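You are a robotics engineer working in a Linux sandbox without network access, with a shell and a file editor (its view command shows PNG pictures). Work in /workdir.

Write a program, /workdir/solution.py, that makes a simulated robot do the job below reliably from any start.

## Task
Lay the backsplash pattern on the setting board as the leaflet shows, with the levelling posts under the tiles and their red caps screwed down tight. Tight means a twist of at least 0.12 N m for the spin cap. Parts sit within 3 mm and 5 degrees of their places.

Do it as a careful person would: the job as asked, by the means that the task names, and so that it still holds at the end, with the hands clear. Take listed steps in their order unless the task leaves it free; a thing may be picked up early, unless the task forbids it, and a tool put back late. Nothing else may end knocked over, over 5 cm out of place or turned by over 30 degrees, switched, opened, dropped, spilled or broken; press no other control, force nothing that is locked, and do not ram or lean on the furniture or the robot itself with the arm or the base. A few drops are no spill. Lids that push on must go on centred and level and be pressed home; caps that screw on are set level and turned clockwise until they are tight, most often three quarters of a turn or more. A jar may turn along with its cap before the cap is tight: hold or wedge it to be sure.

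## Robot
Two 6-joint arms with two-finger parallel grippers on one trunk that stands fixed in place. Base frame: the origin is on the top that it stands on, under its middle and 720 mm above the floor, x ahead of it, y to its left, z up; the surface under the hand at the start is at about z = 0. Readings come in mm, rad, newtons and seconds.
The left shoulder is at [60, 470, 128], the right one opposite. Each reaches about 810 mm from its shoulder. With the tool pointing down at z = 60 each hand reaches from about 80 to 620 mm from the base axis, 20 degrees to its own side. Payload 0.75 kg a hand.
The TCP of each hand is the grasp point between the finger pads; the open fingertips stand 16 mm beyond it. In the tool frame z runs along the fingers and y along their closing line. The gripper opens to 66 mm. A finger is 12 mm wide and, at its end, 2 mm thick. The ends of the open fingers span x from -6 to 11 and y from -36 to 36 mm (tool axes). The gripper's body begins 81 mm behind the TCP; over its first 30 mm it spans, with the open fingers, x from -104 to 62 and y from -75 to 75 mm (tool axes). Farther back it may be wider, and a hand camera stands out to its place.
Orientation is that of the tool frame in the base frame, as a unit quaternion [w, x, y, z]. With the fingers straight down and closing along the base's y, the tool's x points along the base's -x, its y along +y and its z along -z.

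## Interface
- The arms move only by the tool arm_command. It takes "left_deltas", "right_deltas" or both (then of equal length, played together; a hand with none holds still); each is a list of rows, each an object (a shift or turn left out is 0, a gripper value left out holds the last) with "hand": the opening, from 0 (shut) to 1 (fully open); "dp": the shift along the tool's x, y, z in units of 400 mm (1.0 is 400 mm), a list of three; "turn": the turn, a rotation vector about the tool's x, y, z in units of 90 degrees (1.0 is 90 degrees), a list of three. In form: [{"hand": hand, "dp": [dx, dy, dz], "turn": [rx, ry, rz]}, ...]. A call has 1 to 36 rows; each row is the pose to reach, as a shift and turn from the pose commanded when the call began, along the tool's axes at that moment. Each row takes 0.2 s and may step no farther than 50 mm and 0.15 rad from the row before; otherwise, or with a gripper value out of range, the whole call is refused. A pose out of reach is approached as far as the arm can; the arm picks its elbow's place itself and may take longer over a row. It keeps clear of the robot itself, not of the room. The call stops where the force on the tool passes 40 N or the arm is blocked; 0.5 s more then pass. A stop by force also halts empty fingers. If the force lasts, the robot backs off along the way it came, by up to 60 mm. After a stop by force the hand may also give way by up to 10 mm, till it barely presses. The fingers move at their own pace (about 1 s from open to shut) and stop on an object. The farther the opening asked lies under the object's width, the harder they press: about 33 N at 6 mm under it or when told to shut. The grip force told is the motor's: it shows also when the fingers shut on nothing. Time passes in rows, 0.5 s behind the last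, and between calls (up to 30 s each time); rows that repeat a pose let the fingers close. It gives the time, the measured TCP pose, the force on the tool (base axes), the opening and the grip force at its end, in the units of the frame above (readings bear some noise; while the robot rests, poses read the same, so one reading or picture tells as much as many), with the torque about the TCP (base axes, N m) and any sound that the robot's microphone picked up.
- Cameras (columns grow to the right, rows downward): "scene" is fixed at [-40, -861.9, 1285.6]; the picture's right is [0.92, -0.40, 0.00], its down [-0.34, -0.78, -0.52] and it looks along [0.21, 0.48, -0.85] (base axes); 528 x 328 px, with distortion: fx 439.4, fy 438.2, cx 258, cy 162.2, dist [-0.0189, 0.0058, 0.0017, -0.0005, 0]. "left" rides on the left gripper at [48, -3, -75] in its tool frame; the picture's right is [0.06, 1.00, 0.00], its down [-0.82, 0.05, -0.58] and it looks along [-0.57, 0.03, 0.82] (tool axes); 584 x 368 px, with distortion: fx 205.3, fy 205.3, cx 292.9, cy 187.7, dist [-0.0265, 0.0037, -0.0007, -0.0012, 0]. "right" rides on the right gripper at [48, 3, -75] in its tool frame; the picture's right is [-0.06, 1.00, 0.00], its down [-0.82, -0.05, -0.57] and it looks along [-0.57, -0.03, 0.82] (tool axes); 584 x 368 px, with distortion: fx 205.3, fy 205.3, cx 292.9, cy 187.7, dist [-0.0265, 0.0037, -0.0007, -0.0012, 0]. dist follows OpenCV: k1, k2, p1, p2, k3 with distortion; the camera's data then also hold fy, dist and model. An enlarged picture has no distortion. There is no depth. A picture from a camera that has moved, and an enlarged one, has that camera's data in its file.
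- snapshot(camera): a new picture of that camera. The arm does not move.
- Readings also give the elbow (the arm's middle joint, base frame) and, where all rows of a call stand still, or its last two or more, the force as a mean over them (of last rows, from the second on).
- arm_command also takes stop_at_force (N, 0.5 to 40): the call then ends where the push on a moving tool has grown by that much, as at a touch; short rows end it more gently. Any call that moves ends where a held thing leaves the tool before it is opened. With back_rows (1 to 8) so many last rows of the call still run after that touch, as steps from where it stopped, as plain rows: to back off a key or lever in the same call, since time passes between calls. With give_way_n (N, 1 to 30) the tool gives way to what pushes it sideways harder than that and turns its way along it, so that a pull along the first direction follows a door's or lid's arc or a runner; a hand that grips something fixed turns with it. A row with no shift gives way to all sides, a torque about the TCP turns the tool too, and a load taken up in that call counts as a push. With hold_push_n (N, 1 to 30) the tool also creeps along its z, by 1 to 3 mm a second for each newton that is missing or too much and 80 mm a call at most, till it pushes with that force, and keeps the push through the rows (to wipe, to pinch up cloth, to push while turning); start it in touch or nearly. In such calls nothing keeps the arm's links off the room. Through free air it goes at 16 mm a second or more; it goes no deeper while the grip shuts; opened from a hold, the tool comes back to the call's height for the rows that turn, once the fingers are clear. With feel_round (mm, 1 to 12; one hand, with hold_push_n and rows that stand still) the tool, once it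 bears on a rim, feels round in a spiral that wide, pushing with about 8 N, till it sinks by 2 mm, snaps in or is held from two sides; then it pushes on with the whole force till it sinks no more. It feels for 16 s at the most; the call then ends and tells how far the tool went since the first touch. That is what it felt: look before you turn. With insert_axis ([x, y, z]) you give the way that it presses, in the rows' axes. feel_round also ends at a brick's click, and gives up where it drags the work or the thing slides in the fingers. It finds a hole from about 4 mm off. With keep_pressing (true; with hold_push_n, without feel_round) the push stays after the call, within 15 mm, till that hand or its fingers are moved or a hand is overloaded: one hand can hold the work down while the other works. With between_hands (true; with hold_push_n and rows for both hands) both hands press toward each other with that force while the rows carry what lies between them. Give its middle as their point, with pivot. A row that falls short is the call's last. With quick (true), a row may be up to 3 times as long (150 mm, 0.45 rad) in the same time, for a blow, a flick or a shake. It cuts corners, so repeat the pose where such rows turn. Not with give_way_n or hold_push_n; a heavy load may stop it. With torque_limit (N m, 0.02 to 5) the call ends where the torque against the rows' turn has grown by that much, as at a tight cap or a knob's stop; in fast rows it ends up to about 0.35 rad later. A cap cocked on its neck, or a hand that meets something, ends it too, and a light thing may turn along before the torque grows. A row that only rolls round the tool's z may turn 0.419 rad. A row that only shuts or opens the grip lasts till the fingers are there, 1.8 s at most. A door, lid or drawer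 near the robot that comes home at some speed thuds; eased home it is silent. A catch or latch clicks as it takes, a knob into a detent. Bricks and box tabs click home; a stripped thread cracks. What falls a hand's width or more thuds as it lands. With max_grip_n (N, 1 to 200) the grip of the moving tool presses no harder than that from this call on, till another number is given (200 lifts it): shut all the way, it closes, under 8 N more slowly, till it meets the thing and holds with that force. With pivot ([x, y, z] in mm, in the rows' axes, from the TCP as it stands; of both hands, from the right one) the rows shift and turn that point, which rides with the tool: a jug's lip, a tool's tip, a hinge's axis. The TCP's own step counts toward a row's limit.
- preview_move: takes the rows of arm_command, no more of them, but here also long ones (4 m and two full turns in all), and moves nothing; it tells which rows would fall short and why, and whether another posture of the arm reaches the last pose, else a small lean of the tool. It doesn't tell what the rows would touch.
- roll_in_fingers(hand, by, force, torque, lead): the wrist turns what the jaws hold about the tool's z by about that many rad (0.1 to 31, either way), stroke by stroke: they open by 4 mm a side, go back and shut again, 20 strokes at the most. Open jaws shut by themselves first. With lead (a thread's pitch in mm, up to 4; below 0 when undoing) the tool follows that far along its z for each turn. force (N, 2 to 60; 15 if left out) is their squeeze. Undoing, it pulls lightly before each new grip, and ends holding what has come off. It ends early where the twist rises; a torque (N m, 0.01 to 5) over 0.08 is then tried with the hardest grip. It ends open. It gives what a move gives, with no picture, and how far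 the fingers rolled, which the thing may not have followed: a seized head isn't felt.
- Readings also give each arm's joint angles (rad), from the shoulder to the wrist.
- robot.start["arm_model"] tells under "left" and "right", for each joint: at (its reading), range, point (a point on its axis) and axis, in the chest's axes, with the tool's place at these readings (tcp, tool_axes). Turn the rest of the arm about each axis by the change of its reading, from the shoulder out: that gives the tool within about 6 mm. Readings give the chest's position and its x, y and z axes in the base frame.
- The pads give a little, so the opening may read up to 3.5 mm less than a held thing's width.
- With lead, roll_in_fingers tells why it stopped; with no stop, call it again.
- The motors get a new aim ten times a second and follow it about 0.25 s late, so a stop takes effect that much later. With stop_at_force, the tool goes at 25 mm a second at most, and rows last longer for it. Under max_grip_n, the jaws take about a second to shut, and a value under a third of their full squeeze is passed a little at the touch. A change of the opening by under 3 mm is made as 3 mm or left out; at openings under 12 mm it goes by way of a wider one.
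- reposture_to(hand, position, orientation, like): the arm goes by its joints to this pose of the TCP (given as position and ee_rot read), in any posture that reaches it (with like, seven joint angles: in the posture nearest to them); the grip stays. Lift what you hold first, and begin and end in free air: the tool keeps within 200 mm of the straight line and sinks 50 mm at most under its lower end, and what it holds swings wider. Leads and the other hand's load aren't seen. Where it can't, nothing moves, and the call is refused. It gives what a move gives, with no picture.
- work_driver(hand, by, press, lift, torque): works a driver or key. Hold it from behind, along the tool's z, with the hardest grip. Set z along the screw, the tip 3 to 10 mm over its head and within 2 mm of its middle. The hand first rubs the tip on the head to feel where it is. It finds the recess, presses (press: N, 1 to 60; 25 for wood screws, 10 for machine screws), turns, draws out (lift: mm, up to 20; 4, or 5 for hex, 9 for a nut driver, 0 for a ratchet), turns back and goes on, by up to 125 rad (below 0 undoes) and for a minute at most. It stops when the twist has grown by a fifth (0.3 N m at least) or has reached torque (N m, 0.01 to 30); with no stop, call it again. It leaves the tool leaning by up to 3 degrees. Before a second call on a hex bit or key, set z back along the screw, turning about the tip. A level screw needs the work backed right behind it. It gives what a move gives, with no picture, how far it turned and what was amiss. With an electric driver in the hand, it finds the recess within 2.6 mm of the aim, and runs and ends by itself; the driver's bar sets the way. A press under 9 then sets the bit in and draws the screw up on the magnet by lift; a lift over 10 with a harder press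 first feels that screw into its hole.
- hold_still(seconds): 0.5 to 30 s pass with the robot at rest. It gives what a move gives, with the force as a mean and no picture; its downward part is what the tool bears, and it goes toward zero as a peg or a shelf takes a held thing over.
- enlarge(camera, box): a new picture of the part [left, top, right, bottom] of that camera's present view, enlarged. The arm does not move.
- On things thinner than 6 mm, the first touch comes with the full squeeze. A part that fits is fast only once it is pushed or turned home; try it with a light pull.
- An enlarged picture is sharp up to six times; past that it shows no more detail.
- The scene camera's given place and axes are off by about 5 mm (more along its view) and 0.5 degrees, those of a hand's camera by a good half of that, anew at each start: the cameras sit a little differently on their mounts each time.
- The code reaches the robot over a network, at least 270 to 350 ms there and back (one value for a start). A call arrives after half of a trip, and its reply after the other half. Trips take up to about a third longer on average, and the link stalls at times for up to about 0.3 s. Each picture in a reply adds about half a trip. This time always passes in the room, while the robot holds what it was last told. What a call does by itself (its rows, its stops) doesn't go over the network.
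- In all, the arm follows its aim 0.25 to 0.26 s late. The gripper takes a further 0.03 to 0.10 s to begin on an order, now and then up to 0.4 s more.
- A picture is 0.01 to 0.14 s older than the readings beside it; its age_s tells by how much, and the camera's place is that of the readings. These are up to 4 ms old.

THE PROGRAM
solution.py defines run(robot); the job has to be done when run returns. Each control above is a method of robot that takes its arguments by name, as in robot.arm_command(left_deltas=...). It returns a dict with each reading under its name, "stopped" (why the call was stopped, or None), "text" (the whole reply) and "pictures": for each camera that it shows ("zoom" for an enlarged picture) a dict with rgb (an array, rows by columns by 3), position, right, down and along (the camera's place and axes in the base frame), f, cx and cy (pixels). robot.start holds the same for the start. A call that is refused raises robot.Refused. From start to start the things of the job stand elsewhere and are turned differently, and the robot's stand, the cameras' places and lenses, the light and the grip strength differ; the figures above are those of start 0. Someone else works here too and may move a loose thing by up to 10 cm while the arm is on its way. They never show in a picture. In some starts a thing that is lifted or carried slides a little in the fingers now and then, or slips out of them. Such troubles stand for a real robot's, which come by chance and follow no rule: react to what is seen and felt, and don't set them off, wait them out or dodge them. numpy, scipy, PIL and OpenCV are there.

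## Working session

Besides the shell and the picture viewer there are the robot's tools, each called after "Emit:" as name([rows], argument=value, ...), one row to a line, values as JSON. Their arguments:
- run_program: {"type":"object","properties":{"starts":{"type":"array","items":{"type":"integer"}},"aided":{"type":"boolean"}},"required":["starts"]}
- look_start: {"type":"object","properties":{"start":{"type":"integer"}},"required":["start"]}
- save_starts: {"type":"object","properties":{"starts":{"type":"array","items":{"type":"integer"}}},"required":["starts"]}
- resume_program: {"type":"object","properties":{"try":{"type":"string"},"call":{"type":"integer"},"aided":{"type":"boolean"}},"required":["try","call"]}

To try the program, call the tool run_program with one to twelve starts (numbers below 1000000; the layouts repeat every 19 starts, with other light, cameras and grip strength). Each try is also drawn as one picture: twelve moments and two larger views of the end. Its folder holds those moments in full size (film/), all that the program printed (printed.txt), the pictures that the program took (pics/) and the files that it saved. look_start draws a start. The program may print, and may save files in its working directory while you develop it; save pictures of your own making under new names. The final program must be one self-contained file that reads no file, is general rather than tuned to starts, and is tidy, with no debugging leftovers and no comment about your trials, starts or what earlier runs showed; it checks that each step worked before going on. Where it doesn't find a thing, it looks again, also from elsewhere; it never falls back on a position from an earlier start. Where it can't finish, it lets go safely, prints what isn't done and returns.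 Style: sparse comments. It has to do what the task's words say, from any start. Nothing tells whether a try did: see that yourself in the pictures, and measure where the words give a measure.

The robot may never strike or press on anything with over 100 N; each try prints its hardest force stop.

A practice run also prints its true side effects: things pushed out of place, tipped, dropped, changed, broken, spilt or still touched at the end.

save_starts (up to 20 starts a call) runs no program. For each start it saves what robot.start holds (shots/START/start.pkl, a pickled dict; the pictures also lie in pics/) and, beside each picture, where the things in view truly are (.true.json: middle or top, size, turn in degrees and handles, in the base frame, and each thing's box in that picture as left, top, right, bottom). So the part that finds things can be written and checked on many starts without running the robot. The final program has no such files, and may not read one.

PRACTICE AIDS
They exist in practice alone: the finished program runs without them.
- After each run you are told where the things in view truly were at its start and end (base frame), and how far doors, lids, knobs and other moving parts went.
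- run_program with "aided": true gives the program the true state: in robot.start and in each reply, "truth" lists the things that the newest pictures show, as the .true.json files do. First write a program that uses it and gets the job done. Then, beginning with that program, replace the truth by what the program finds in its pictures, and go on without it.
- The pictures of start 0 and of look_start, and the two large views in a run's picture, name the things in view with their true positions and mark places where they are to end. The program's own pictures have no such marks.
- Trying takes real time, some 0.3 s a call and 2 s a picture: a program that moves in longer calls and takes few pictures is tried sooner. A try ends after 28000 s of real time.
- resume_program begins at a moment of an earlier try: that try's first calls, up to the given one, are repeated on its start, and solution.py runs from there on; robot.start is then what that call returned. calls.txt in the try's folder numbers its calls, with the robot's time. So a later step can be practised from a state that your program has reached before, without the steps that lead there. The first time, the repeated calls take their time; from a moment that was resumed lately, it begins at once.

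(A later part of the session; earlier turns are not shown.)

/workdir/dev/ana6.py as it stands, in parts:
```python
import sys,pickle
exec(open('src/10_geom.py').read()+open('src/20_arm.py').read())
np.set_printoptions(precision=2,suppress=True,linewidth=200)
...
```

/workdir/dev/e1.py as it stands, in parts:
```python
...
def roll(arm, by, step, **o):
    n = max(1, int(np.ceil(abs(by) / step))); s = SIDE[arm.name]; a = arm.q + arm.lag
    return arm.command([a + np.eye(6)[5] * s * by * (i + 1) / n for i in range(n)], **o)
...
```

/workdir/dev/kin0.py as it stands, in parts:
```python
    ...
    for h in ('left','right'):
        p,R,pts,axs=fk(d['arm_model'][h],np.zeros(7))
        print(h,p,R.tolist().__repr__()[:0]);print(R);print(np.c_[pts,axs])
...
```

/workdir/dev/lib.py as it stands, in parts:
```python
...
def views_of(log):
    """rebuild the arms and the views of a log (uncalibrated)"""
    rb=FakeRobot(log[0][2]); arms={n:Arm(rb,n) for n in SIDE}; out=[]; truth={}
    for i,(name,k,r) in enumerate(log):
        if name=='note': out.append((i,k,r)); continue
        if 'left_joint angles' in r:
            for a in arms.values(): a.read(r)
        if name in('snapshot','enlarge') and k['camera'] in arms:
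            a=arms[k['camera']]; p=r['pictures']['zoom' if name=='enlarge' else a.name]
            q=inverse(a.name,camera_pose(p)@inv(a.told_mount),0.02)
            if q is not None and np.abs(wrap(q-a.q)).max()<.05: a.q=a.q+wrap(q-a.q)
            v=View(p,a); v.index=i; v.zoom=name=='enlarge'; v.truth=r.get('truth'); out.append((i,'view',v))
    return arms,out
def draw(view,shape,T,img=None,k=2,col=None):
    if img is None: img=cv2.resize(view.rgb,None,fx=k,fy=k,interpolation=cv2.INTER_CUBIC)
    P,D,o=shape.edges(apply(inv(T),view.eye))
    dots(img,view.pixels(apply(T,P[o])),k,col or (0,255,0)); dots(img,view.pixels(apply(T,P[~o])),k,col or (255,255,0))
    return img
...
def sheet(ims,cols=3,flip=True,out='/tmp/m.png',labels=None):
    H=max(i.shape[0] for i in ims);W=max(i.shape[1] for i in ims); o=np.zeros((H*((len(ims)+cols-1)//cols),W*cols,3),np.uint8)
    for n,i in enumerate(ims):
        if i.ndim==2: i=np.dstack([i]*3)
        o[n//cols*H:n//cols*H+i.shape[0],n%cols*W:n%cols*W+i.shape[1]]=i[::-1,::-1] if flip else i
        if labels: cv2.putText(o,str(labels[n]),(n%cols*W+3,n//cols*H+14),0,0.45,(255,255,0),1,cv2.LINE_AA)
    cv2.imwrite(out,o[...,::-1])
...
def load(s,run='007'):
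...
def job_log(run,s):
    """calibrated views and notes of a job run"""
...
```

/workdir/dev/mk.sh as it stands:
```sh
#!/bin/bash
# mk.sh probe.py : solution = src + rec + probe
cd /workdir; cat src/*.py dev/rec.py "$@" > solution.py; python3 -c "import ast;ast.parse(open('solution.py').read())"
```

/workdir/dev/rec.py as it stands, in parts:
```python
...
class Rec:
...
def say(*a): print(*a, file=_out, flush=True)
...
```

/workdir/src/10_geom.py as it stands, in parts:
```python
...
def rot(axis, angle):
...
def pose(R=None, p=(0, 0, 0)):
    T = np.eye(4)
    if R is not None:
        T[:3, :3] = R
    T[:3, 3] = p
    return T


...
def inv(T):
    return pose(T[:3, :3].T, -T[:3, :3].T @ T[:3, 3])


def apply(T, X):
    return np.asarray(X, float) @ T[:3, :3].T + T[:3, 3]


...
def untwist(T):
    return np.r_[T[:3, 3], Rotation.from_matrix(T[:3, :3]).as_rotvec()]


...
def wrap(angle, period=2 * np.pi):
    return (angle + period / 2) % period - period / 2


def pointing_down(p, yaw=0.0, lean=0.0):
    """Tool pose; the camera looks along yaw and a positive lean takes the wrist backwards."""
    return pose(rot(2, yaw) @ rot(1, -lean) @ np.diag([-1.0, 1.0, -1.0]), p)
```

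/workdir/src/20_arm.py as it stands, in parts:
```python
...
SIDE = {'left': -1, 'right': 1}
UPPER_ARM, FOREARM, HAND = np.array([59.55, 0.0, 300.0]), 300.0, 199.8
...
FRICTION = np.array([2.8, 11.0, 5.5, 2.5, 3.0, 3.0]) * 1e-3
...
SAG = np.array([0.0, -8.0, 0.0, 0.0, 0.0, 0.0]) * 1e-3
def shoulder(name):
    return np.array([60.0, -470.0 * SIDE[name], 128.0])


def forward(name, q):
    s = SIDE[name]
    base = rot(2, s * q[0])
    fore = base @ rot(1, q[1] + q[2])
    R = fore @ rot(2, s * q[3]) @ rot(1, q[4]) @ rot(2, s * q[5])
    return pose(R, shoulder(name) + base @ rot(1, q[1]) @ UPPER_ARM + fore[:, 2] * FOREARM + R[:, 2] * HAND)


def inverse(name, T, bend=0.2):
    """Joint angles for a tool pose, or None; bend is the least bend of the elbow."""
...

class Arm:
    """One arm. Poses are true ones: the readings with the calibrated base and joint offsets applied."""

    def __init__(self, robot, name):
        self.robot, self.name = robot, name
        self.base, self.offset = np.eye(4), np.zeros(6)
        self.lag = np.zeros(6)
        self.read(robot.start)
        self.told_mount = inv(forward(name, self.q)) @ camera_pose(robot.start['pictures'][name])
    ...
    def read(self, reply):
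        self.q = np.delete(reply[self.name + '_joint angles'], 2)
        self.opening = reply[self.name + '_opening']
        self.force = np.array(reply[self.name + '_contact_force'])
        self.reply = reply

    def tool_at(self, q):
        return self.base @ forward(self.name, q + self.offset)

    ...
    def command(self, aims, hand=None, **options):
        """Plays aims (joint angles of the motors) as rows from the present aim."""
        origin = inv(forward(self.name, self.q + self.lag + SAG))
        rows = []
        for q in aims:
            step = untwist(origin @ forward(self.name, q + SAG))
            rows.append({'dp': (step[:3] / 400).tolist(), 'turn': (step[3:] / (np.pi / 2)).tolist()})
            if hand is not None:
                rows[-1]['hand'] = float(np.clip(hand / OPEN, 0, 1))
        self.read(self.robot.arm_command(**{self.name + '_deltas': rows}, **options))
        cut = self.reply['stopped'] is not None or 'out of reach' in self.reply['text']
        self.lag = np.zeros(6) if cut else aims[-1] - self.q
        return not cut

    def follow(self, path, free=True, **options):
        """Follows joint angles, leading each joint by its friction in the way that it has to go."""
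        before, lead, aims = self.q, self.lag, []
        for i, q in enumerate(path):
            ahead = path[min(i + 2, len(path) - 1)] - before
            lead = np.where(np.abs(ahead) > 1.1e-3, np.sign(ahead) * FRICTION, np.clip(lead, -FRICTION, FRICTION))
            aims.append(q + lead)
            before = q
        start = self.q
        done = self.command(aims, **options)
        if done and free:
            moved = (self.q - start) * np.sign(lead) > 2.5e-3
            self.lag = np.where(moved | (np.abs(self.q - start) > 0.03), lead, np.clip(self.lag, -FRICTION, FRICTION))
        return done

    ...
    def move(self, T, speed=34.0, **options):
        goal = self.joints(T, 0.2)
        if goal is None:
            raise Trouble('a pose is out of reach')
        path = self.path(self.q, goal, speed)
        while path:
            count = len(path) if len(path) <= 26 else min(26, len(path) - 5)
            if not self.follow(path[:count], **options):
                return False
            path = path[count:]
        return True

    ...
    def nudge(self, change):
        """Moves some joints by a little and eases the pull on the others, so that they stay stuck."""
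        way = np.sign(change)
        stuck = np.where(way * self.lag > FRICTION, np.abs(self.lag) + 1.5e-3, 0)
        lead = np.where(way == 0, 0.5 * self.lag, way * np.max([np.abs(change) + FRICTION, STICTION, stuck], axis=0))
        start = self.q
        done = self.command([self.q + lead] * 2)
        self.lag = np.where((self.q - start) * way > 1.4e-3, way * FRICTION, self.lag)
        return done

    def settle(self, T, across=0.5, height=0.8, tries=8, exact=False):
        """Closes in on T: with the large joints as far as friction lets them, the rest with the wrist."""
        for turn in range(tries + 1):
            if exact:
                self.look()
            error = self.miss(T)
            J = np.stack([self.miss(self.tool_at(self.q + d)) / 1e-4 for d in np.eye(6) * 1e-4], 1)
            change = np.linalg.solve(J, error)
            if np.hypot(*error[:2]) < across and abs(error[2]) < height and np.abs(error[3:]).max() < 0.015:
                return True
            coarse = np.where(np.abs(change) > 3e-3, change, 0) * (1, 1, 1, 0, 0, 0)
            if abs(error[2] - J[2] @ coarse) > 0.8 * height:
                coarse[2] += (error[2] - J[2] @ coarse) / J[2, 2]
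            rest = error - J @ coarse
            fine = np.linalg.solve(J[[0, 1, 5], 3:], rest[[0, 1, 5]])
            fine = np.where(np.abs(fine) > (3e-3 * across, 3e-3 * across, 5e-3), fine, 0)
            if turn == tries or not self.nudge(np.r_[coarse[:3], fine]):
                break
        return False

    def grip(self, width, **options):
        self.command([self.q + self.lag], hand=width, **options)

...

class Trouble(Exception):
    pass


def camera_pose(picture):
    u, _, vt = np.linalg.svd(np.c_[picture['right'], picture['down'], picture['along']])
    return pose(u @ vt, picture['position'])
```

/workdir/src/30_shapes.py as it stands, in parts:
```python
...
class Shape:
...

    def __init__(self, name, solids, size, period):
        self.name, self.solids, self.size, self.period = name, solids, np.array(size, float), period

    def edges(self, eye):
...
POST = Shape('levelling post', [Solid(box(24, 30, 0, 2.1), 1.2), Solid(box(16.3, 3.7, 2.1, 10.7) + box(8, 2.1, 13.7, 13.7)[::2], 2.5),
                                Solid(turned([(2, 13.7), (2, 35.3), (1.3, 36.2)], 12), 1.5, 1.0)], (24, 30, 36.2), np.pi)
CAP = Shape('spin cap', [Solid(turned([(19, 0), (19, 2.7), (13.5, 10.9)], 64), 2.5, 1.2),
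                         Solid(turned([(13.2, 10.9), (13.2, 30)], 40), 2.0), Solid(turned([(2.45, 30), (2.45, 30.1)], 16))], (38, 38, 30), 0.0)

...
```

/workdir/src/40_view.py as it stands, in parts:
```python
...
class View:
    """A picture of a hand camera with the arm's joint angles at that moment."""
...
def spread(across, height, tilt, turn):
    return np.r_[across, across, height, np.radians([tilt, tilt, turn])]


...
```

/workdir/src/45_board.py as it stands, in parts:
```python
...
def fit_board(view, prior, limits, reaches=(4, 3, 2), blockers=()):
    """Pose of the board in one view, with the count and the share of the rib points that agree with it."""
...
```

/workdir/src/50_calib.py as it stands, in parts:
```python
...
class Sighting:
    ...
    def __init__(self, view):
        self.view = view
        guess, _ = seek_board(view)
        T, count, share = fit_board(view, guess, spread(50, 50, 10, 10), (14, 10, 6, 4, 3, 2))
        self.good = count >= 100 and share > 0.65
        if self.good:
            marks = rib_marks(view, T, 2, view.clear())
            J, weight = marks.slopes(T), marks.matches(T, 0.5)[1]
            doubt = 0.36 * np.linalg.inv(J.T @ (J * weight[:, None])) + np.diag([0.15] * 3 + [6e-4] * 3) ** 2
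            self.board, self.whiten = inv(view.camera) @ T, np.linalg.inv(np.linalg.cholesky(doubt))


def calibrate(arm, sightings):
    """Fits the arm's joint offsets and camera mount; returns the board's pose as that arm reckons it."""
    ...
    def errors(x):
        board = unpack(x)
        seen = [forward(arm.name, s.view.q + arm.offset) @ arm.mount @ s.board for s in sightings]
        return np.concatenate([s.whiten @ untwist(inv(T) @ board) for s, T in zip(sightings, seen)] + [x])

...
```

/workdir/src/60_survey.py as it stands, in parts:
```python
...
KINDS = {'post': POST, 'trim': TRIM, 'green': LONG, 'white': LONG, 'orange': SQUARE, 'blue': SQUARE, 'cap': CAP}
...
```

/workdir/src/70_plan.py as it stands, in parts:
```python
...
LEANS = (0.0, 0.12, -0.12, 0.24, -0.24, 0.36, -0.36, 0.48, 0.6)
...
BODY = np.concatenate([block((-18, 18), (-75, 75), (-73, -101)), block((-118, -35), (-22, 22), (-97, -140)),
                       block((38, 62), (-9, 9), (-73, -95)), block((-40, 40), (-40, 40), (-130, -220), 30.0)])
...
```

```bash
cd /workdir; cat > /tmp/t22.py <<'E'
exec(open('/workdir/dev/lib.py').read())
np.set_printoptions(precision=3)
log=pickle.load(open(f'runs/010_start14/log.pkl','rb'))
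L=[(name,k,r) for name,k,r in log if name!='note']
# parked arm readings
c=0
for name,k,r in L[330:345]:
    if name=='arm_command': print([x for x in k], r['right_position'], r['right_joint angles'], r['right_ee_rot'], r['left_position'])
# which commands give pictures
print(set((name,tuple(r.get('pictures',{}))) for name,k,r in L))
# change over grip-only commands
d=[]
for (n0,k0,r0),(n1,k1,r1) in zip(L,L[1:]):
    if n0==n1=='arm_command':
        for s in SIDE:
            rows=k1.get(s+'_deltas')
            if rows and len(rows)==1 and 'hand' in rows[0] and s+'_deltas' in k0: d.append(np.r_[np.array(r1[s+'_position'])-r0[s+'_position'],rows[0]['hand']])
print(np.array(d)[:24])
E
python3 /tmp/t22.py
```

```text
['left_deltas'] [254.7, -562.3, 238.5] [-0.417, -0.469, 0.0, 1.988, -0.028, 1.63, -0.726] [-0.01, -0.153, 0.988, -0.009] [238.6, 306.9, 26.9]
['left_deltas'] [254.7, -562.3, 238.6] [-0.417, -0.469, 0.0, 1.988, -0.028, 1.63, -0.726] [-0.01, -0.153, 0.988, -0.009] [239.9, 305.3, 68.4]
['left_deltas'] [254.7, -562.3, 238.6] [-0.417, -0.469, 0.0, 1.988, -0.028, 1.63, -0.726] [-0.01, -0.153, 0.988, -0.009] [240.1, 305.1, 84.5]
['left_deltas'] [254.8, -562.2, 238.7] [-0.415, -0.469, 0.0, 1.988, -0.03, 1.63, -0.723] [-0.011, -0.152, 0.988, -0.01] [333.1, 29.4, 79.8]
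['left_deltas'] [254.8, -562.2, 238.7] [-0.415, -0.468, 0.0, 1.988, -0.03, 1.632, -0.723] [-0.011, -0.152, 0.988, -0.01] [338.0, 30.3, 80.1]
['left_deltas'] [254.9, -562.2, 238.7] [-0.415, -0.468, 0.0, 1.988, -0.03, 1.632, -0.723] [-0.011, -0.152, 0.988, -0.01] [336.7, 29.8, 80.7]
['left_deltas'] [254.9, -562.2, 238.7] [-0.415, -0.468, 0.0, 1.988, -0.03, 1.632, -0.723] [-0.012, -0.152, 0.988, -0.01] [335.0, 28.4, 66.4]
['left_deltas'] [254.9, -562.2, 238.7] [-0.415, -0.468, 0.0, 1.988, -0.03, 1.632, -0.723] [-0.012, -0.152, 0.988, -0.01] [336.2, 29.0, 61.8]
['left_deltas'] [254.9, -562.2, 238.7] [-0.415, -0.468, 0.0, 1.986, -0.03, 1.632, -0.723] [-0.012, -0.152, 0.988, -0.01] [334.7, 30.0, 50.7]
['left_deltas'] [254.9, -562.2, 238.7] [-0.414, -0.468, 0.0, 1.986, -0.03, 1.632, -0.723] [-0.012, -0.152, 0.988, -0.01] [337.0, 29.4, 46.8]
['left_deltas'] [254.9, -562.1, 238.7] [-0.414, -0.468, 0.0, 1.986, -0.03, 1.632, -0.723] [-0.012, -0.152, 0.988, -0.01] [336.8, 30.4, 47.1]
['left_deltas'] [254.9, -562.1, 238.7] [-0.414, -0.468, 0.0, 1.986, -0.03, 1.632, -0.723] [-0.012, -0.152, 0.988, -0.01] [336.0, 31.8, 50.0]
{('snapshot', ('right',)), ('snapshot', ('left',)), ('start', ('scene', 'right', 'left')), ('enlarge', ('zoom',)), ('roll_in_fingers', ()), ('arm_command', ())}
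[[-0.1    0.1   -1.4    0.   ]
 [ 0.7   -5.    -5.7    0.208]
 [ 0.1    0.1    0.2    0.   ]
 [-3.5   -3.5   -2.     0.208]
 [-0.3   -0.1    0.     0.   ]
 [-2.8   -2.9   -3.1    0.208]
 [ 0.     0.    -0.2    0.   ]
 [ 0.8   -1.3   -1.2    0.303]
 [-0.2    1.2    0.8    0.   ]
 [ 0.3    0.8   -0.4    0.303]
 [-0.2   -0.1   -0.5    0.   ]
 [-1.     0.5   -1.3    0.758]
 [ 0.4    0.8    0.3    0.   ]
 [-0.1    0.6   -0.4    0.758]
 [-0.4   -0.2   -0.7    0.   ]
 [-0.8    1.4   -1.     0.758]
 [ 0.     0.    -0.1    0.   ]
 [-1.    -0.8   -1.3    0.758]
 [ 0.2   -0.1    0.2    0.939]
 [-0.8    0.8   -0.7    0.   ]
 [-0.2    1.     0.3    0.758]
 [ 0.    -0.4   -1.2    0.   ]
 [-0.5   -0.6   -1.4    0.758]
 [ 0.1   -0.5   -0.6    0.   ]]
```

```bash
cd /workdir; cat > /tmp/t21.py <<'E'
exec(open('/workdir/dev/lib.py').read())
np.set_printoptions(precision=3)
for s in (14,1,3,11):
  log=pickle.load(open(f'runs/010_start{s}/log.pkl','rb')); last=log[0][2]; R={n:[] for n in SIDE}
  for name,k,r in log:
    if name=='arm_command': last=r
    if name in('snapshot','enlarge') and k['camera'] in SIDE:
        n=k['camera']; p=r['pictures']['zoom' if name=='enlarge' else n]
        R[n].append((camera_pose(p),np.delete(last[n+'_joint angles'],2),np.array(last[n+'_position']),last[n+'_ee_rot']))
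  for n in SIDE:
    A=np.concatenate([np.c_[np.eye(3),C[:3,:3]] for C,q,p,e in R[n]]); y=np.concatenate([p-C[:3,3] for C,q,p,e in R[n]])
    x=np.linalg.lstsq(A,y,rcond=None)[0]; res=(A@x-y).reshape(-1,3)
    C0=R[n][0][0]; Mr=Rotation.from_matrix([forward(n,q)[:3,:3].T@C[:3,:3] for C,q,p,e in R[n]]).mean().as_matrix()
    print(s,n,'base',x[:3],'tcp in cam',x[3:],'mount',-Mr@x[3:],'res',res.std(0),np.abs(res).max(0))
E
python3 /tmp/t21.py
```

```text
14 left base [-0.36   0.649  0.653] tcp in cam [ 0.059 -4.432 89.223] mount [ 47.651  -2.934 -75.506] res [0.187 0.245 0.256] [0.645 0.922 1.189]
14 right base [-0.349 -0.555 -0.506] tcp in cam [ 0.095 -4.39  89.083] mount [ 47.626   2.836 -75.357] res [0.147 0.215 0.229] [0.43  0.538 0.779]
1 left base [-0.151 -0.816  0.365] tcp in cam [ 0.005 -4.115 88.812] mount [ 47.641  -2.887 -75.01 ] res [0.216 0.215 0.227] [1.012 0.78  0.826]
1 right base [ 0.738  0.175 -0.502] tcp in cam [-0.055 -4.423 89.181] mount [ 47.632   2.861 -75.471] res [0.216 0.217 0.214] [0.47  0.839 0.647]
3 left base [ 0.48  -0.444  0.462] tcp in cam [-0.004 -4.286 88.946] mount [ 47.651  -2.922 -75.171] res [0.187 0.171 0.2  ] [0.52  0.39  1.001]
3 right base [-0.045  0.57  -0.682] tcp in cam [ 0.031 -4.329 89.   ] mount [ 47.668   2.937 -75.225] res [0.205 0.171 0.213] [0.754 0.57  0.781]
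11 left base [ 0.494 -0.503  0.576] tcp in cam [ 0.029 -4.43  89.091] mount [ 47.524  -2.914 -75.431] res [0.23  0.253 0.241] [0.796 0.706 0.822]
11 right base [ 0.165  0.363 -0.487] tcp in cam [ 0.086 -4.35  89.037] mount [ 47.664   2.814 -75.278] res [0.195 0.215 0.279] [0.616 0.594 0.787]
```

```bash
cd /workdir; cat > /tmp/t23.py <<'E'
exec(open('/workdir/dev/lib.py').read())
np.set_printoptions(precision=2)
for s in (14,1,3,11):
  log,arms,B,notes,views=job_log('010',s)
  last=None; rd={}
  for i,(name,k,r) in enumerate(log):
    if name=='arm_command': last=r
    if name in('snapshot','enlarge'): rd[i]=last
  first=[i for i,k,r,v in notes if k=='state'][0]
  for n,a in arms.items():
    cal=[v for v in views if v.arm is a and v.index<first][:8]
    late=[v for v in views if v.arm is a and v.index>first and not v.zoom and np.linalg.norm(v.tool[:2,3]-B[:2,3])<170 and v.tool[2,3]<110]
    S=[x for x in map(Sighting,cal) if x.good]
    L=[]
    for v in late:
        T,c,sh=fit_board(v,B,spread(2,2,.5,.5),(3,2))
        if c>90: L.append((v,inv(v.camera)@T,inv(v.tool)))
    for v in cal+late: v.qp=v.q.copy()
    for mode in ('pic','read','joints'):
        for v in cal+late:
            r=rd[v.index]; qr=np.delete(r[n+'_joint angles'],2)
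            v.q=v.qp if mode=='pic' else qr if mode=='joints' else qr+wrap(inverse(n,pose(forward(n,qr)[:3,:3],r[n+'_position']),0.02)-qr)
        Bc=calibrate(a,S); a.base=np.eye(4)
        res=np.array([untwist(inv(forward(n,x.view.q+a.offset)@a.mount@x.board)@Bc) for x in S])
        e=[]
        for v,cb,_ in L:
            r=rd[v.index]; qr=np.delete(r[n+'_joint angles'],2)
            qq=qr if mode!='read' else v.q
            tool=forward(n,qq+a.offset); seen=tool@a.mount@cb; P=tool[:3,3]*(1,1,0)+(0,0,22)
            e.append(apply(seen@inv(Bc),P)-P)
        e=np.array(e)
        print(s,n,mode,len(S),'res',res[:,:3].std(0),'late',len(e),e.mean(0),np.sqrt((e**2).mean(0)))
E
python3 /tmp/t23.py 2>&1 | tail -30
```

```text
/tmp/t23.py:32: RuntimeWarning: Mean of empty slice.
  print(s,n,mode,len(S),'res',res[:,:3].std(0),'late',len(e),e.mean(0),np.sqrt((e**2).mean(0)))
numpy/_core/_methods.py:144: RuntimeWarning: invalid value encountered in scalar divide
  ret = ret.dtype.type(ret / rcount)
14 left pic 8 res [0.11 0.16 0.17] late 2 [-0.86 -0.55  0.54] [0.86 0.65 0.9 ]
14 left read 8 res [0.13 0.14 0.23] late 2 [ 0.04  0.06 -0.02] [0.12 0.11 0.13]
14 left joints 8 res [0.19 0.25 0.35] late 2 [ 0.15 -0.33  0.31] [0.16 0.4  0.72]
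14 right pic 8 res [0.13 0.3  0.19] late 1 [-0.03 -1.2   0.35] [0.03 1.2  0.35]
14 right read 8 res [0.14 0.31 0.21] late 1 [0.17 0.02 0.51] [0.17 0.02 0.51]
14 right joints 8 res [0.36 0.24 0.23] late 1 [-0.01  0.05  0.56] [0.01 0.05 0.56]
1 left pic 8 res [0.09 0.09 0.13] late 2 [ 1.46 -1.89  0.07] [1.46 1.9  0.24]
1 left read 8 res [0.09 0.18 0.37] late 2 [-0.2  -0.42  0.12] [0.24 0.42 0.21]
1 left joints 8 res [0.36 0.34 0.35] late 2 [-0.2  -0.28  0.32] [0.23 0.32 0.4 ]
1 right pic 8 res [0.12 0.2  0.15] late 0 nan nan
1 right read 8 res [0.23 0.21 0.26] late 0 nan nan
1 right joints 8 res [0.29 0.24 0.4 ] late 0 nan nan
3 left pic 8 res [0.12 0.29 0.2 ] late 1 [ 0.37 -0.6  -0.16] [0.37 0.6  0.16]
3 left read 8 res [0.18 0.32 0.21] late 1 [-0.07 -0.19  0.1 ] [0.07 0.19 0.1 ]
3 left joints 8 res [0.2  0.42 0.29] late 1 [-0.18 -0.03 -0.29] [0.18 0.03 0.29]
3 right pic 8 res [0.08 0.48 0.35] late 0 nan nan
3 right read 8 res [0.12 0.43 0.27] late 0 nan nan
3 right joints 8 res [0.25 0.54 0.42] late 0 nan nan
11 left pic 8 res [0.14 0.32 0.26] late 4 [ 1.45  0.04 -0.19] [1.52 0.21 0.27]
11 left read 8 res [0.11 0.34 0.27] late 4 [ 0.17 -0.25  0.19] [0.28 0.32 0.29]
11 left joints 8 res [0.23 0.37 0.36] late 4 [0.17 0.28 0.1 ] [0.48 0.48 0.31]
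11 right pic 8 res [0.1  0.18 0.22] late 0 nan nan
11 right read 8 res [0.22 0.26 0.1 ] late 0 nan nan
11 right joints 8 res [0.29 0.29 0.24] late 0 nan nan
```

```bash
cd /workdir; tail -32 runs/010_start11/out.txt | cut -c1-200 | grep -v '^    '; cat > /tmp/t24.py <<'E'
exec(open('/workdir/dev/lib.py').read())
log=pickle.load(open(f'runs/010_start11/log.pkl','rb'))
for name,k,r in log[-7:]:
    if name=='arm_command':
        print(len(list(k.values())[0]), r['right_position'], r['right_joint angles'], r['right_contact_force'], r['stopped'], [l for l in r['text'].split('\n') if not l.startswith(('left_','right_','chest','time'))])
seen=set()
import re
for run in glob.glob('runs/01*_start*/log.pkl'):
    for name,k,r in pickle.load(open(run,'rb')):
        if name in('arm_command',):
            for l in r['text'].split('\n'):
                if not l.startswith(('left_','right_','chest','time')) and 'joints allow' not in l:
                    key=re.sub(r'[-\d.]+','#',l)
                    if key not in seen: seen.add(key); print(run[5:16],l[:260], '|', r['stopped'])
print(log[0][2]['arm_model']['right'])
E
python3 /tmp/t24.py
```

```text
  board 38 0.97 [-0.14 -0.21 -0.05 -0.03 -0.   -0.01]
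  tile miss [-0.16  0.79 -0.55] [-0.08  0.67  0.13] down [-0.25 -1.14  0.81 -0.23  0.26 -0.31] [1.6 2.1 8.8]
  laid share 0.99 [-0.51  0.73 -0.24  0.1  -0.19  0.01]
CHECKPOINT 11 call 357
711 white [ 194 -413] right (18, -0.12) open 62.0 to [134 -12] False
  inspect white share 0.98 [-0.28 -0.22 -0.04  0.    0.   -0.02]
Traceback (most recent call last):
  File "solution.py", line 1394, in run
  File "solution.py", line 1346, in put
  File "solution.py", line 1196, in pick
  File "solution.py", line 234, in settle
  File "solution.py", line 214, in nudge
  File "solution.py", line 153, in command
  File "solution.py", line 1372, in f
Refused: row 1 steps farther than a row can; nothing moved

26 [212.8, -428.7, 71.6] [0.115, -0.532, 0.0, 2.615, 0.134, 1.084, 1.042] [8.8, 2.5, -0.5] None ["right joints allow a turn about the tool's z of: [1.92, -4.014]"]
7 [211.8, -428.9, 71.0] [0.115, -0.532, 0.0, 2.616, 0.134, 1.086, 1.049] [4.8, 0.6, 3.5] None ["right hand out of reach, approached as far as the arm can: row 1 (row 1: the arm would meet the robot's body; short by 8.0 mm and 0.017 rad)", "right joints allow a turn about the tool's z of: [0.0, -2.269]"]
2 [211.6, -428.9, 70.8] [0.115, -0.532, 0.0, 2.616, 0.134, 1.086, 1.049] [3.7, 0.3, 3.0] None ["right hand out of reach, approached as far as the arm can: row 1 (row 1: the arm would meet the robot's body; short by 40.0 mm and 0.052 rad)", "right joints allow a turn about the tool's z of: [0.0, -2.269]"]
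13 [211.5, -428.9, 70.7] [0.115, -0.532, 0.0, 2.618, 0.134, 1.086, 1.049] [3.7, 0.3, 3.2] None ["right hand out of reach, approached as far as the arm can: row 1 (row 1: the arm would meet the robot's body; short by 5.0 mm and 0.017 rad)", "right joints allow a turn about the tool's z of: [0.0, -2.269]"]
011_start14 stopped in row 7 (left hand): the torque grew by the amount asked; the commanded pose is now the measured one | stopped in row 7 (left hand): the torque grew by the amount asked; the commanded pose is now the measured one
011_start14 stopped in row 3 (right hand): the torque grew by the amount asked; the commanded pose is now the measured one | stopped in row 3 (right hand): the torque grew by the amount asked; the commanded pose is now the measured one
010_start3/ the right tool went since the first touch: [0.7, 0.8, -0.7] | None
010_start3/ stopped in row 6 (right hand): the held thing left the tool; the commanded pose is now the measured one | stopped in row 6 (right hand): the held thing left the tool; the commanded pose is now the measured one
010_start14 stopped in row 5 (left hand): the held thing left the tool; the commanded pose is now the measured one | stopped in row 5 (left hand): the held thing left the tool; the commanded pose is now the measured one
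010_start11 the left tool went since the first touch: [-0.1, -0.4, -0.6] | None
010_start11 right hand out of reach, approached as far as the arm can: row 1 (row 1: the arm would meet the robot's body; short by 8.0 mm and 0.017 rad) | None
010_start1/ stopped in row 2 (right hand): it sank and bears again, or is held from two sides; the commanded pose is now the measured one | stopped in row 2 (right hand): it sank and bears again, or is held from two sides; the commanded pose is now the measured one
010_start1/ heard: thud | stopped in row 4 (right hand): the held thing left the tool; the commanded pose is now the measured one
{'at': [0.9547, 0.58765, 0.0, 0.66008, 0.00105, 1.91114, 0.95103], 'range': [[-3.05433, 3.05433], [-1.81514, 1.22173], [0.0, 0.0], [0.03491, 3.10669], [-3.05433, 3.05433], [-1.8326, 2.19911], [-3.05433, 3.05433]], 'point': [[60.0, -470.0, -48.0], [60.0, -470.0, 0.0], [60.0, -470.0, 0.0], [184.8, -293.8, 216.7], [294.4, -139.0, 280.2], [349.2, -61.7, 311.9], [348.0, -63.1, 207.2]], 'axis': [[0.0, 0.0, 1.0], [-0.8161, 0.5779, 0.0], [0.0, 0.0, 0.0], [-0.8161, 0.5779, 0.0], [0.548, 0.7739, 0.3175], [-0.8163, 0.5777, 0.0009], [-0.0107, -0.0135, -0.9999]], 'slides': [False, False, False, False, False, False, False], 'tcp': [347.1, -64.4, 112.2], 'tool_axes': [[-0.9999, -0.003, 0.01], [-0.0032, 0.9999, -0.0135], [-0.0099, -0.0135, -0.9999]]}
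```

```bash
cd /workdir
cat > /tmp/t25.py <<'E'
exec(open('/workdir/dev/lib.py').read())
T=forward('right',np.array([0.115,-0.532,2.616,0.134,1.086,1.049])); print(T)
P=apply(T,BODY); r=np.linalg.norm(P[:,:2]-shoulder('right')[:2],axis=1); o=np.argsort(r)[:8]; print(np.c_[r[o],P[o,2],BODY[o]])
for s in sorted(glob.glob('shots/*/'),key=lambda p:int(p.split('/')[1])):
    L=[]
    for f in glob.glob(s+'**/*.true.json',recursive=True):
        d=json.load(open(f)); d=d if isinstance(d,list) else d.get('things',d)
        for t in d:
            if 'centre' in t: L.append((round(min(np.linalg.norm(np.array(t['centre'][:2])-shoulder(n)[:2]) for n in SIDE)),t['name'][:10]))
    print(s,sorted(set(L))[:2])
E
python3 /tmp/t25.py
```

```text
[[  -0.54    0.84   -0.04  211.86]
 [   0.83    0.54    0.11 -428.68]
 [   0.12    0.03   -0.99   71.12]
 [   0.      0.      0.      1.  ]]
[[  82.17  143.42   18.    -75.    -73.  ]
 [  83.    171.21   18.    -75.   -101.  ]
 [  86.69  142.37    9.    -75.    -73.  ]
 [  87.81  170.16    9.    -75.   -101.  ]
 [  91.86  141.31    0.    -75.    -73.  ]
 [  92.56  143.77   18.    -63.46  -73.  ]
 [  93.19  171.56   18.    -63.46 -101.  ]
 [  93.23  169.11    0.    -75.   -101.  ]]
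shots/0/ [(240, 'white long'), (288, 'white long')]
shots/1/ [(231, 'white long'), (249, 'green long')]
shots/2/ [(146, 'white long'), (175, 'green long')]
shots/3/ [(234, 'green long'), (234, 'levelling ')]
shots/4/ [(233, 'white long'), (239, 'white long')]
shots/5/ [(178, 'white long'), (226, 'green long')]
shots/6/ [(228, 'white long'), (271, 'spin cap')]
shots/7/ [(173, 'green long'), (212, 'white long')]
shots/8/ [(178, 'spin cap'), (252, 'white long')]
shots/9/ [(209, 'white long'), (225, 'green long')]
shots/10/ [(173, 'green long'), (200, 'white long')]
shots/11/ [(152, 'white long'), (251, 'blue squar')]
shots/12/ [(164, 'white long'), (193, 'green long')]
shots/13/ [(145, 'blue squar'), (193, 'white long')]
shots/14/ [(171, 'white long'), (243, 'white long')]
shots/15/ [(187, 'green long'), (228, 'spin cap')]
shots/16/ [(160, 'white long'), (219, 'spin cap')]
shots/17/ [(167, 'green long'), (199, 'green long')]
shots/18/ [(173, 'green long'), (189, 'white long')]
```

```bash
cd /workdir; cat > dev/p9.py <<'E'
def run(robot):
    robot = Rec(robot)
    try:
        arm = Arm(robot, 'right'); rng = np.random.default_rng(1); out = []
        arm.move(pointing_down((370, -470, 150), 0, 0))
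        here = forward('right', arm.q + arm.lag + SAG)
        while len(out) < 420:
            r, a = rng.uniform(125, 240), rng.uniform(-0.5, 0.5)
            T = pointing_down((60 + r * np.cos(a), -470 + r * np.sin(a), rng.choice([20, 66, 110, 170])), rng.uniform(-2.7, 2.7), rng.choice(LEANS))
            q = inverse('right', T)
            if q is None or not 0.35 < q[4] < 2.14 or abs(q[5]) > 2.9 or q[1] < -1.5: continue
            step = untwist(inv(here) @ T)
            rep = robot.preview_move(right_deltas=[{'dp': (step[:3] / 400).tolist(), 'turn': (step[3:] / (np.pi / 2)).tolist()}])
            out.append((q, rep['text']))
        _pk.dump(out, open('prev.pkl', 'wb'))
    except Exception as e:
        say(_tb.format_exc()); print('FAIL', repr(e)[:200])
E
dev/mk.sh dev/p9.py
```

```text
(no output)
```

Emit:
run_program(starts=[0], aided=true)

```text
start 0: the program ran to its end; ended at 143 s after 421 calls; force stops 0; side effects: none; picture: runs/012_start0/film.png
truly, at the start (base frame, mm): white long tile middle [208.0, 90.0, 6.0], turned 3.0 degrees; green long tile middle [416.0, -585.0, 6.0], turned -46.0 degrees; orange square tile middle [372.0, 100.0, 6.0], turned 24.0 degrees; blue square tile middle [492.0, -167.0, 6.0], turned -179.0 degrees; white long tile middle [129.0, -240.0, 6.0], turned 169.0 degrees; green long tile middle [312.0, 246.0, 6.0], turned 124.0 degrees; green long tile middle [440.0, 339.0, 6.0], turned -163.0 degrees; orange square tile middle [530.0, 214.0, 6.0], turned 108.0 degrees; white long tile middle [347.0, -452.0, 6.0], turned -27.0 degrees; blue pencil trim middle [458.0, 190.0, 10.0], turned -89.0 degrees; blue pencil trim middle [586.0, -374.0, 10.0], turned -21.0 degrees; levelling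 post middle [155.0, -63.0, 18.0], turned 93.0 degrees; levelling post middle [480.0, -23.0, 18.0], turned -26.0 degrees; levelling post middle [445.0, -370.0, 18.0], turned -120.0 degrees; spin cap middle [409.0, -304.0, 15.0], turned 54.0 degrees; spin cap middle [485.0, -290.0, 15.0], turned -26.0 degrees
truly, at the end (base frame, mm): white long tile middle [208.0, 90.0, 6.0], turned 3.0 degrees; green long tile middle [416.0, -585.0, 6.0], turned -46.0 degrees; orange square tile middle [372.0, 100.0, 6.0], turned 24.0 degrees; blue square tile middle [492.0, -167.0, 6.0], turned -179.0 degrees; white long tile middle [129.0, -240.0, 6.0], turned 169.0 degrees; green long tile middle [312.0, 246.0, 6.0], turned 124.0 degrees; green long tile middle [440.0, 339.0, 6.0], turned -163.0 degrees; orange square tile middle [530.0, 214.0, 6.0], turned 108.0 degrees; white long tile middle [347.0, -452.0, 6.0], turned -27.0 degrees; blue pencil trim middle [458.0, 190.0, 10.0], turned -89.0 degrees; blue pencil trim middle [586.0, -374.0, 10.0], turned -21.0 degrees; levelling post middle [155.0, -63.0, 18.0], turned 93.0 degrees; levelling post middle [480.0, -23.0, 18.0], turned -26.0 degrees; levelling post middle [445.0, -370.0, 18.0], turned -120.0 degrees; spin cap middle [409.0, -304.0, 15.0], turned 54.0 degrees; spin cap middle [485.0, -290.0, 15.0], turned -26.0 degrees
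```

```bash
cd /workdir; cat > /tmp/t26.py <<'E'
exec(open('/workdir/dev/lib.py').read())
import re,collections
out=pickle.load(open('runs/012_start0/prev.pkl','rb'))
c=collections.Counter(re.sub(r'[-\d.]+','#',t)[:230] for q,t in out)
for k,v in c.most_common(6): print(v,k)
rows=[]
for q,t in out:
    T=forward('right',q); P=apply(T,BODY)-shoulder('right')
    r=np.hypot(P[:,0],P[:,1]); low=P[:,2]<45
    d=np.hypot(r,np.maximum(P[:,2]-20,0)).min()
    e=rot(2,q[0])@rot(1,q[1])@UPPER_ARM*1.0; e=rot(2,q[0])@rot(1,q[1])@np.array([0,0,300.]); u=np.clip(P@e/(e@e),0,1); du=np.linalg.norm(P-u[:,None]*e,axis=1).min()
    rows.append(("robot's body" in t,'short' in t, d,du,q[2],q[4],np.hypot(*(T[:2,3]-shoulder('right')[:2])),T[2,3]))
R=np.array(rows,float); bad=R[:,0]>0
print(bad.sum(), (R[:,1]>0).sum())
for lo in range(20,150,8):
    m=(R[:,2]>=lo)&(R[:,2]<lo+8); m2=(R[:,3]>=lo)&(R[:,3]<lo+8); print(lo,m.sum(),bad[m].sum(),'|',m2.sum(),bad[m2].sum())
b=R[bad]; print(b[np.argsort(-b[:,2])[:8],2:])
E
python3 /tmp/t26.py
```

```text
364 every row is in reach
33 right hand would fall short: row # (row #: the arm would meet the robot's body; short by # mm and # rad; no clear posture reaches the last pose from here; it does with the tool turned by [#, #, #] rad about the base axes)
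23 right hand would fall short: row # (row #: the arm would meet the robot's body; short by # mm and # rad; no clear posture reaches the last pose from here)
56 56
20 0 0 | 0 0
28 2 2 | 2 1
36 4 2 | 3 3
44 7 3 | 3 2
52 5 3 | 8 3
60 11 5 | 9 5
68 20 13 | 11 7
76 18 13 | 21 14
84 20 5 | 24 10
92 26 7 | 19 5
100 29 2 | 20 4
108 36 1 | 36 2
116 34 0 | 32 0
124 35 0 | 38 0
132 30 0 | 39 0
140 31 0 | 31 0
148 28 0 | 27 0
[[110.54 113.16   2.66   0.93 196.21  20.  ]
 [104.27 110.84   2.58   1.11 160.05  20.  ]
 [100.02 103.53   2.77   0.7  197.69  20.  ]
 [ 99.6  103.18   2.57   1.27 128.9   66.  ]
 [ 99.05 100.4    2.66   0.83 173.48  20.  ]
 [ 96.58  97.47   2.57   1.14 158.46  66.  ]
 [ 94.81  95.14   2.69   0.83 170.63  20.  ]
 [ 94.73 103.01   2.87   0.43 186.51  20.  ]]
```

```bash
cd /workdir; cat > /tmp/t26.py <<'E'
exec(open('/workdir/dev/lib.py').read())
from scipy.optimize import differential_evolution
out=pickle.load(open('runs/012_start0/prev.pkl','rb'))
bad=np.array(["robot's body" in t for q,t in out]); Ts=np.array([forward('right',q) for q,t in out])
def d(x):
    P=np.array([(a,b,x[3]) for a in np.linspace(x[0],x[1],4) for b in np.linspace(-x[2],x[2],5)])
    W=np.einsum('kij,nj->kni',Ts[:,:3,:3],P)+Ts[:,None,:3,3]-shoulder('right')
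    return np.hypot(np.hypot(W[...,0],W[...,1]),np.maximum(W[...,2]-x[4],0)).min(1)
def cost(x):
    v=d(x); return (np.maximum(0,1+(v-x[5])*np.where(bad,1,-1)/3)).sum()
r=differential_evolution(cost,[(-120,0),(0,70),(0,80),(-140,-40),(-100,80),(50,130)],seed=0,maxiter=150,tol=1e-4)
print(r.x,r.fun); v=d(r.x); print(np.sort(v[bad])[-10:],np.sort(v[~bad])[:14])
for x in ([-18,18,75,-87,20,0],[0,0,75,-87,20,0],[0,0,75,-87,60,0]):
    v=d(x); print(x,np.sort(v[bad])[-8:],np.sort(v[~bad])[:8])
E
python3 /tmp/t26.py
```

```text
[ -22.04   16.3    48.67  -40.3  -100.    130.  ] 43.098471419289
[127.05 128.81 131.09 131.84 134.19 136.91 139.06 140.55 140.84 158.94] [126.54 126.81 127.76 129.04 129.72 130.81 131.05 132.44 132.8  133.   133.18 133.56 134.76 134.92]
[-18, 18, 75, -87, 20, 0] [104.68 109.53 109.95 110.54 113.26 122.89 126.28 139.13] [48.88 49.37 50.06 65.04 65.78 66.21 74.42 77.8 ]
[0, 0, 75, -87, 20, 0] [119.37 120.19 122.33 127.95 129.92 140.64 144.15 155.93] [53.16 58.15 63.09 70.73 74.65 78.07 81.62 84.5 ]
[0, 0, 75, -87, 60, 0] [119.37 120.19 122.25 127.95 129.92 140.64 144.15 155.93] [41.03 47.31 49.46 53.68 60.81 70.37 71.6  72.57]
```

```bash
cd /workdir; cp -r src dev/src_v1; python3 - <<'E'
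import re
p='src/20_arm.py'; s=open(p).read()
a=s.index('class Arm:'); b=s.index('    def tool_at')
s=s[:a]+'''class Trouble(Exception):
    """The job cannot go on."""


class Blocked(Trouble):
    """A move cannot be made as planned."""


class Slipped(Trouble):
    """The held part has left the fingers."""


class Arm:
    """One arm. Poses are true ones: the readings with the calibrated base and joint offsets applied."""

    def __init__(self, robot, name):
        self.robot, self.name = robot, name
        self.base, self.offset = np.eye(4), np.zeros(6)
        self.lag, self.load = np.zeros(6), None
        self.read(robot.start)
        self.before = self.q
        self.told_mount = inv(forward(name, self.q)) @ camera_pose(robot.start['pictures'][name])
        self.mount = self.told_mount.copy()
        self.wide = View(robot.start['pictures'][name], self)

    def read(self, reply):
        """Takes in a reply; the tool's position is told more finely than the joint angles and refines them."""
        q = np.delete(reply[self.name + '_joint angles'], 2)
        here = forward(self.name, q)[:3, 3]
        J = np.stack([(forward(self.name, q + d)[:3, 3] - here) / 1e-4 for d in np.eye(6) * 1e-4], 1)
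        self.q = q + J.T @ np.linalg.solve(J @ J.T + 100 ** 2 * np.eye(3), reply[self.name + '_position'] - here)
        self.opening = reply[self.name + '_opening']
        self.torque = abs(reply[self.name + '_wrist_torque'][2])
        self.reply = reply

'''+s[b:]
a=s.index("        self.read(self.robot.arm_command("); b=s.index('    def follow')
s=s[:a]+'''        self.before = self.q
        try:
            self.read(self.robot.arm_command(**{self.name + '_deltas': rows}, **options))
        except self.robot.Refused as refusal:
            raise Blocked(str(refusal))
        stopped, short = self.reply['stopped'], 'out of reach' in self.reply['text']
        self.lag = -SAG if stopped else np.zeros(6) if short else aims[-1] - self.q
        if self.load and ('left the tool' in (stopped or '') or self.opening < max(self.load.shape.width - 6, 1.2)):
            raise Slipped('a %s slipped from the fingers' % self.load.shape.name)
        return not (stopped or short)

'''+s[b:]
s=s.replace("raise Trouble('a pose is out of reach')","raise Blocked('a pose is out of reach')")
s=s.replace('''        way = np.sign(change)
''','''        way, change = np.sign(change), np.clip(change, -0.02, 0.02)
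''')
s=s.replace("stuck = np.where(way * self.lag > FRICTION, np.abs(self.lag) + 1.5e-3, 0)","stuck = np.where(way * self.lag > FRICTION, np.minimum(np.abs(self.lag) + 1.5e-3, 0.035), 0)")
s=s.replace(", tries=8, exact=False):",", tries=8):").replace('''            if exact:
                self.look()
''','')
a=s.index('    def grip(')
s=s[:a]+'''    def roll(self, by, step, **options):
        """Turns the wrist alone, clockwise as seen from above."""
        shares = np.linspace(0, 1, max(int(np.ceil(abs(by) / step)), 1) + 1)[1:]
        return self.command([self.q + self.lag + np.eye(6)[5] * SIDE[self.name] * by * share for share in shares], **options)

    @property
    def wrist(self):
        return SIDE[self.name] * self.q[5]

    def grip(self, width):
        self.load = None
        self.command([self.q + self.lag], hand=width)

    def look(self, box=None):
        if box is None:
            return View(self.robot.snapshot(camera=self.name)['pictures'][self.name], self)
        return View(self.robot.enlarge(camera=self.name, box=[int(round(b)) for b in box])['pictures']['zoom'], self)


def camera_pose(picture):
    u, _, vt = np.linalg.svd(np.c_[picture['right'], picture['down'], picture['along']])
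    return pose(u @ vt, picture['position'])
'''
open(p,'w').write(s)

p='src/30_shapes.py'; s=open(p).read()
s=s.replace('''    def __init__(self, name, solids, size, period):
        self.name, self.solids, self.size, self.period = name, solids, np.array(size, float), period
''','''    def __init__(self, name, solids, size=(1, 1, 1), period=0.0, width=None):
        self.name, self.solids, self.size, self.period = name, solids, np.array(size, float), period
        self.width = width or self.size[1]
''')
s=s.replace("(24, 30, 36.2), np.pi)","(24, 30, 36.2), np.pi, 3.7)").replace("(38, 38, 30), 0.0)","(38, 38, 30), 0.0, 26.4)")
open(p,'w').write(s)

p='src/50_calib.py'; s=open(p).read()
s=s.replace("np.diag([0.15] * 3 + [6e-4] * 3)","np.diag([0.2] * 3 + [1e-3] * 3)")
open(p,'w').write(s)

p='dev/lib.py'; s=open(p).read()
s=s.replace('''            q=inverse(a.name,camera_pose(p)@inv(a.told_mount),0.02)
            if q is not None and np.abs(wrap(q-a.q)).max()<.05: a.q=a.q+wrap(q-a.q)
''','')
open(p,'w').write(s)
E
sed -n 1,12p src/60_survey.py >/dev/null; cat > /tmp/t27.py <<'E'
exec(open('/workdir/dev/lib.py').read())
log,arms,B,notes,views=job_log('010',1)
ims=[];lab=[]
seen={}
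for i,k,r,v in notes:
    if k=='hand' and seen.get(r[0],0)<1 and r[0] in('post','trim','green','orange','cap','white'):
        seen[r[0]]=1; im=cv2.resize(v.rgb,None,fx=1,fy=1); im=draw(v,KINDS[r[0]],r[1],im,1); ims.append(im[:420]); lab.append(r[0]+' %.2f'%r[2])
sheet(ims,3,labels=lab)
E
python3 /tmp/t27.py
```

```text
(no output)
```

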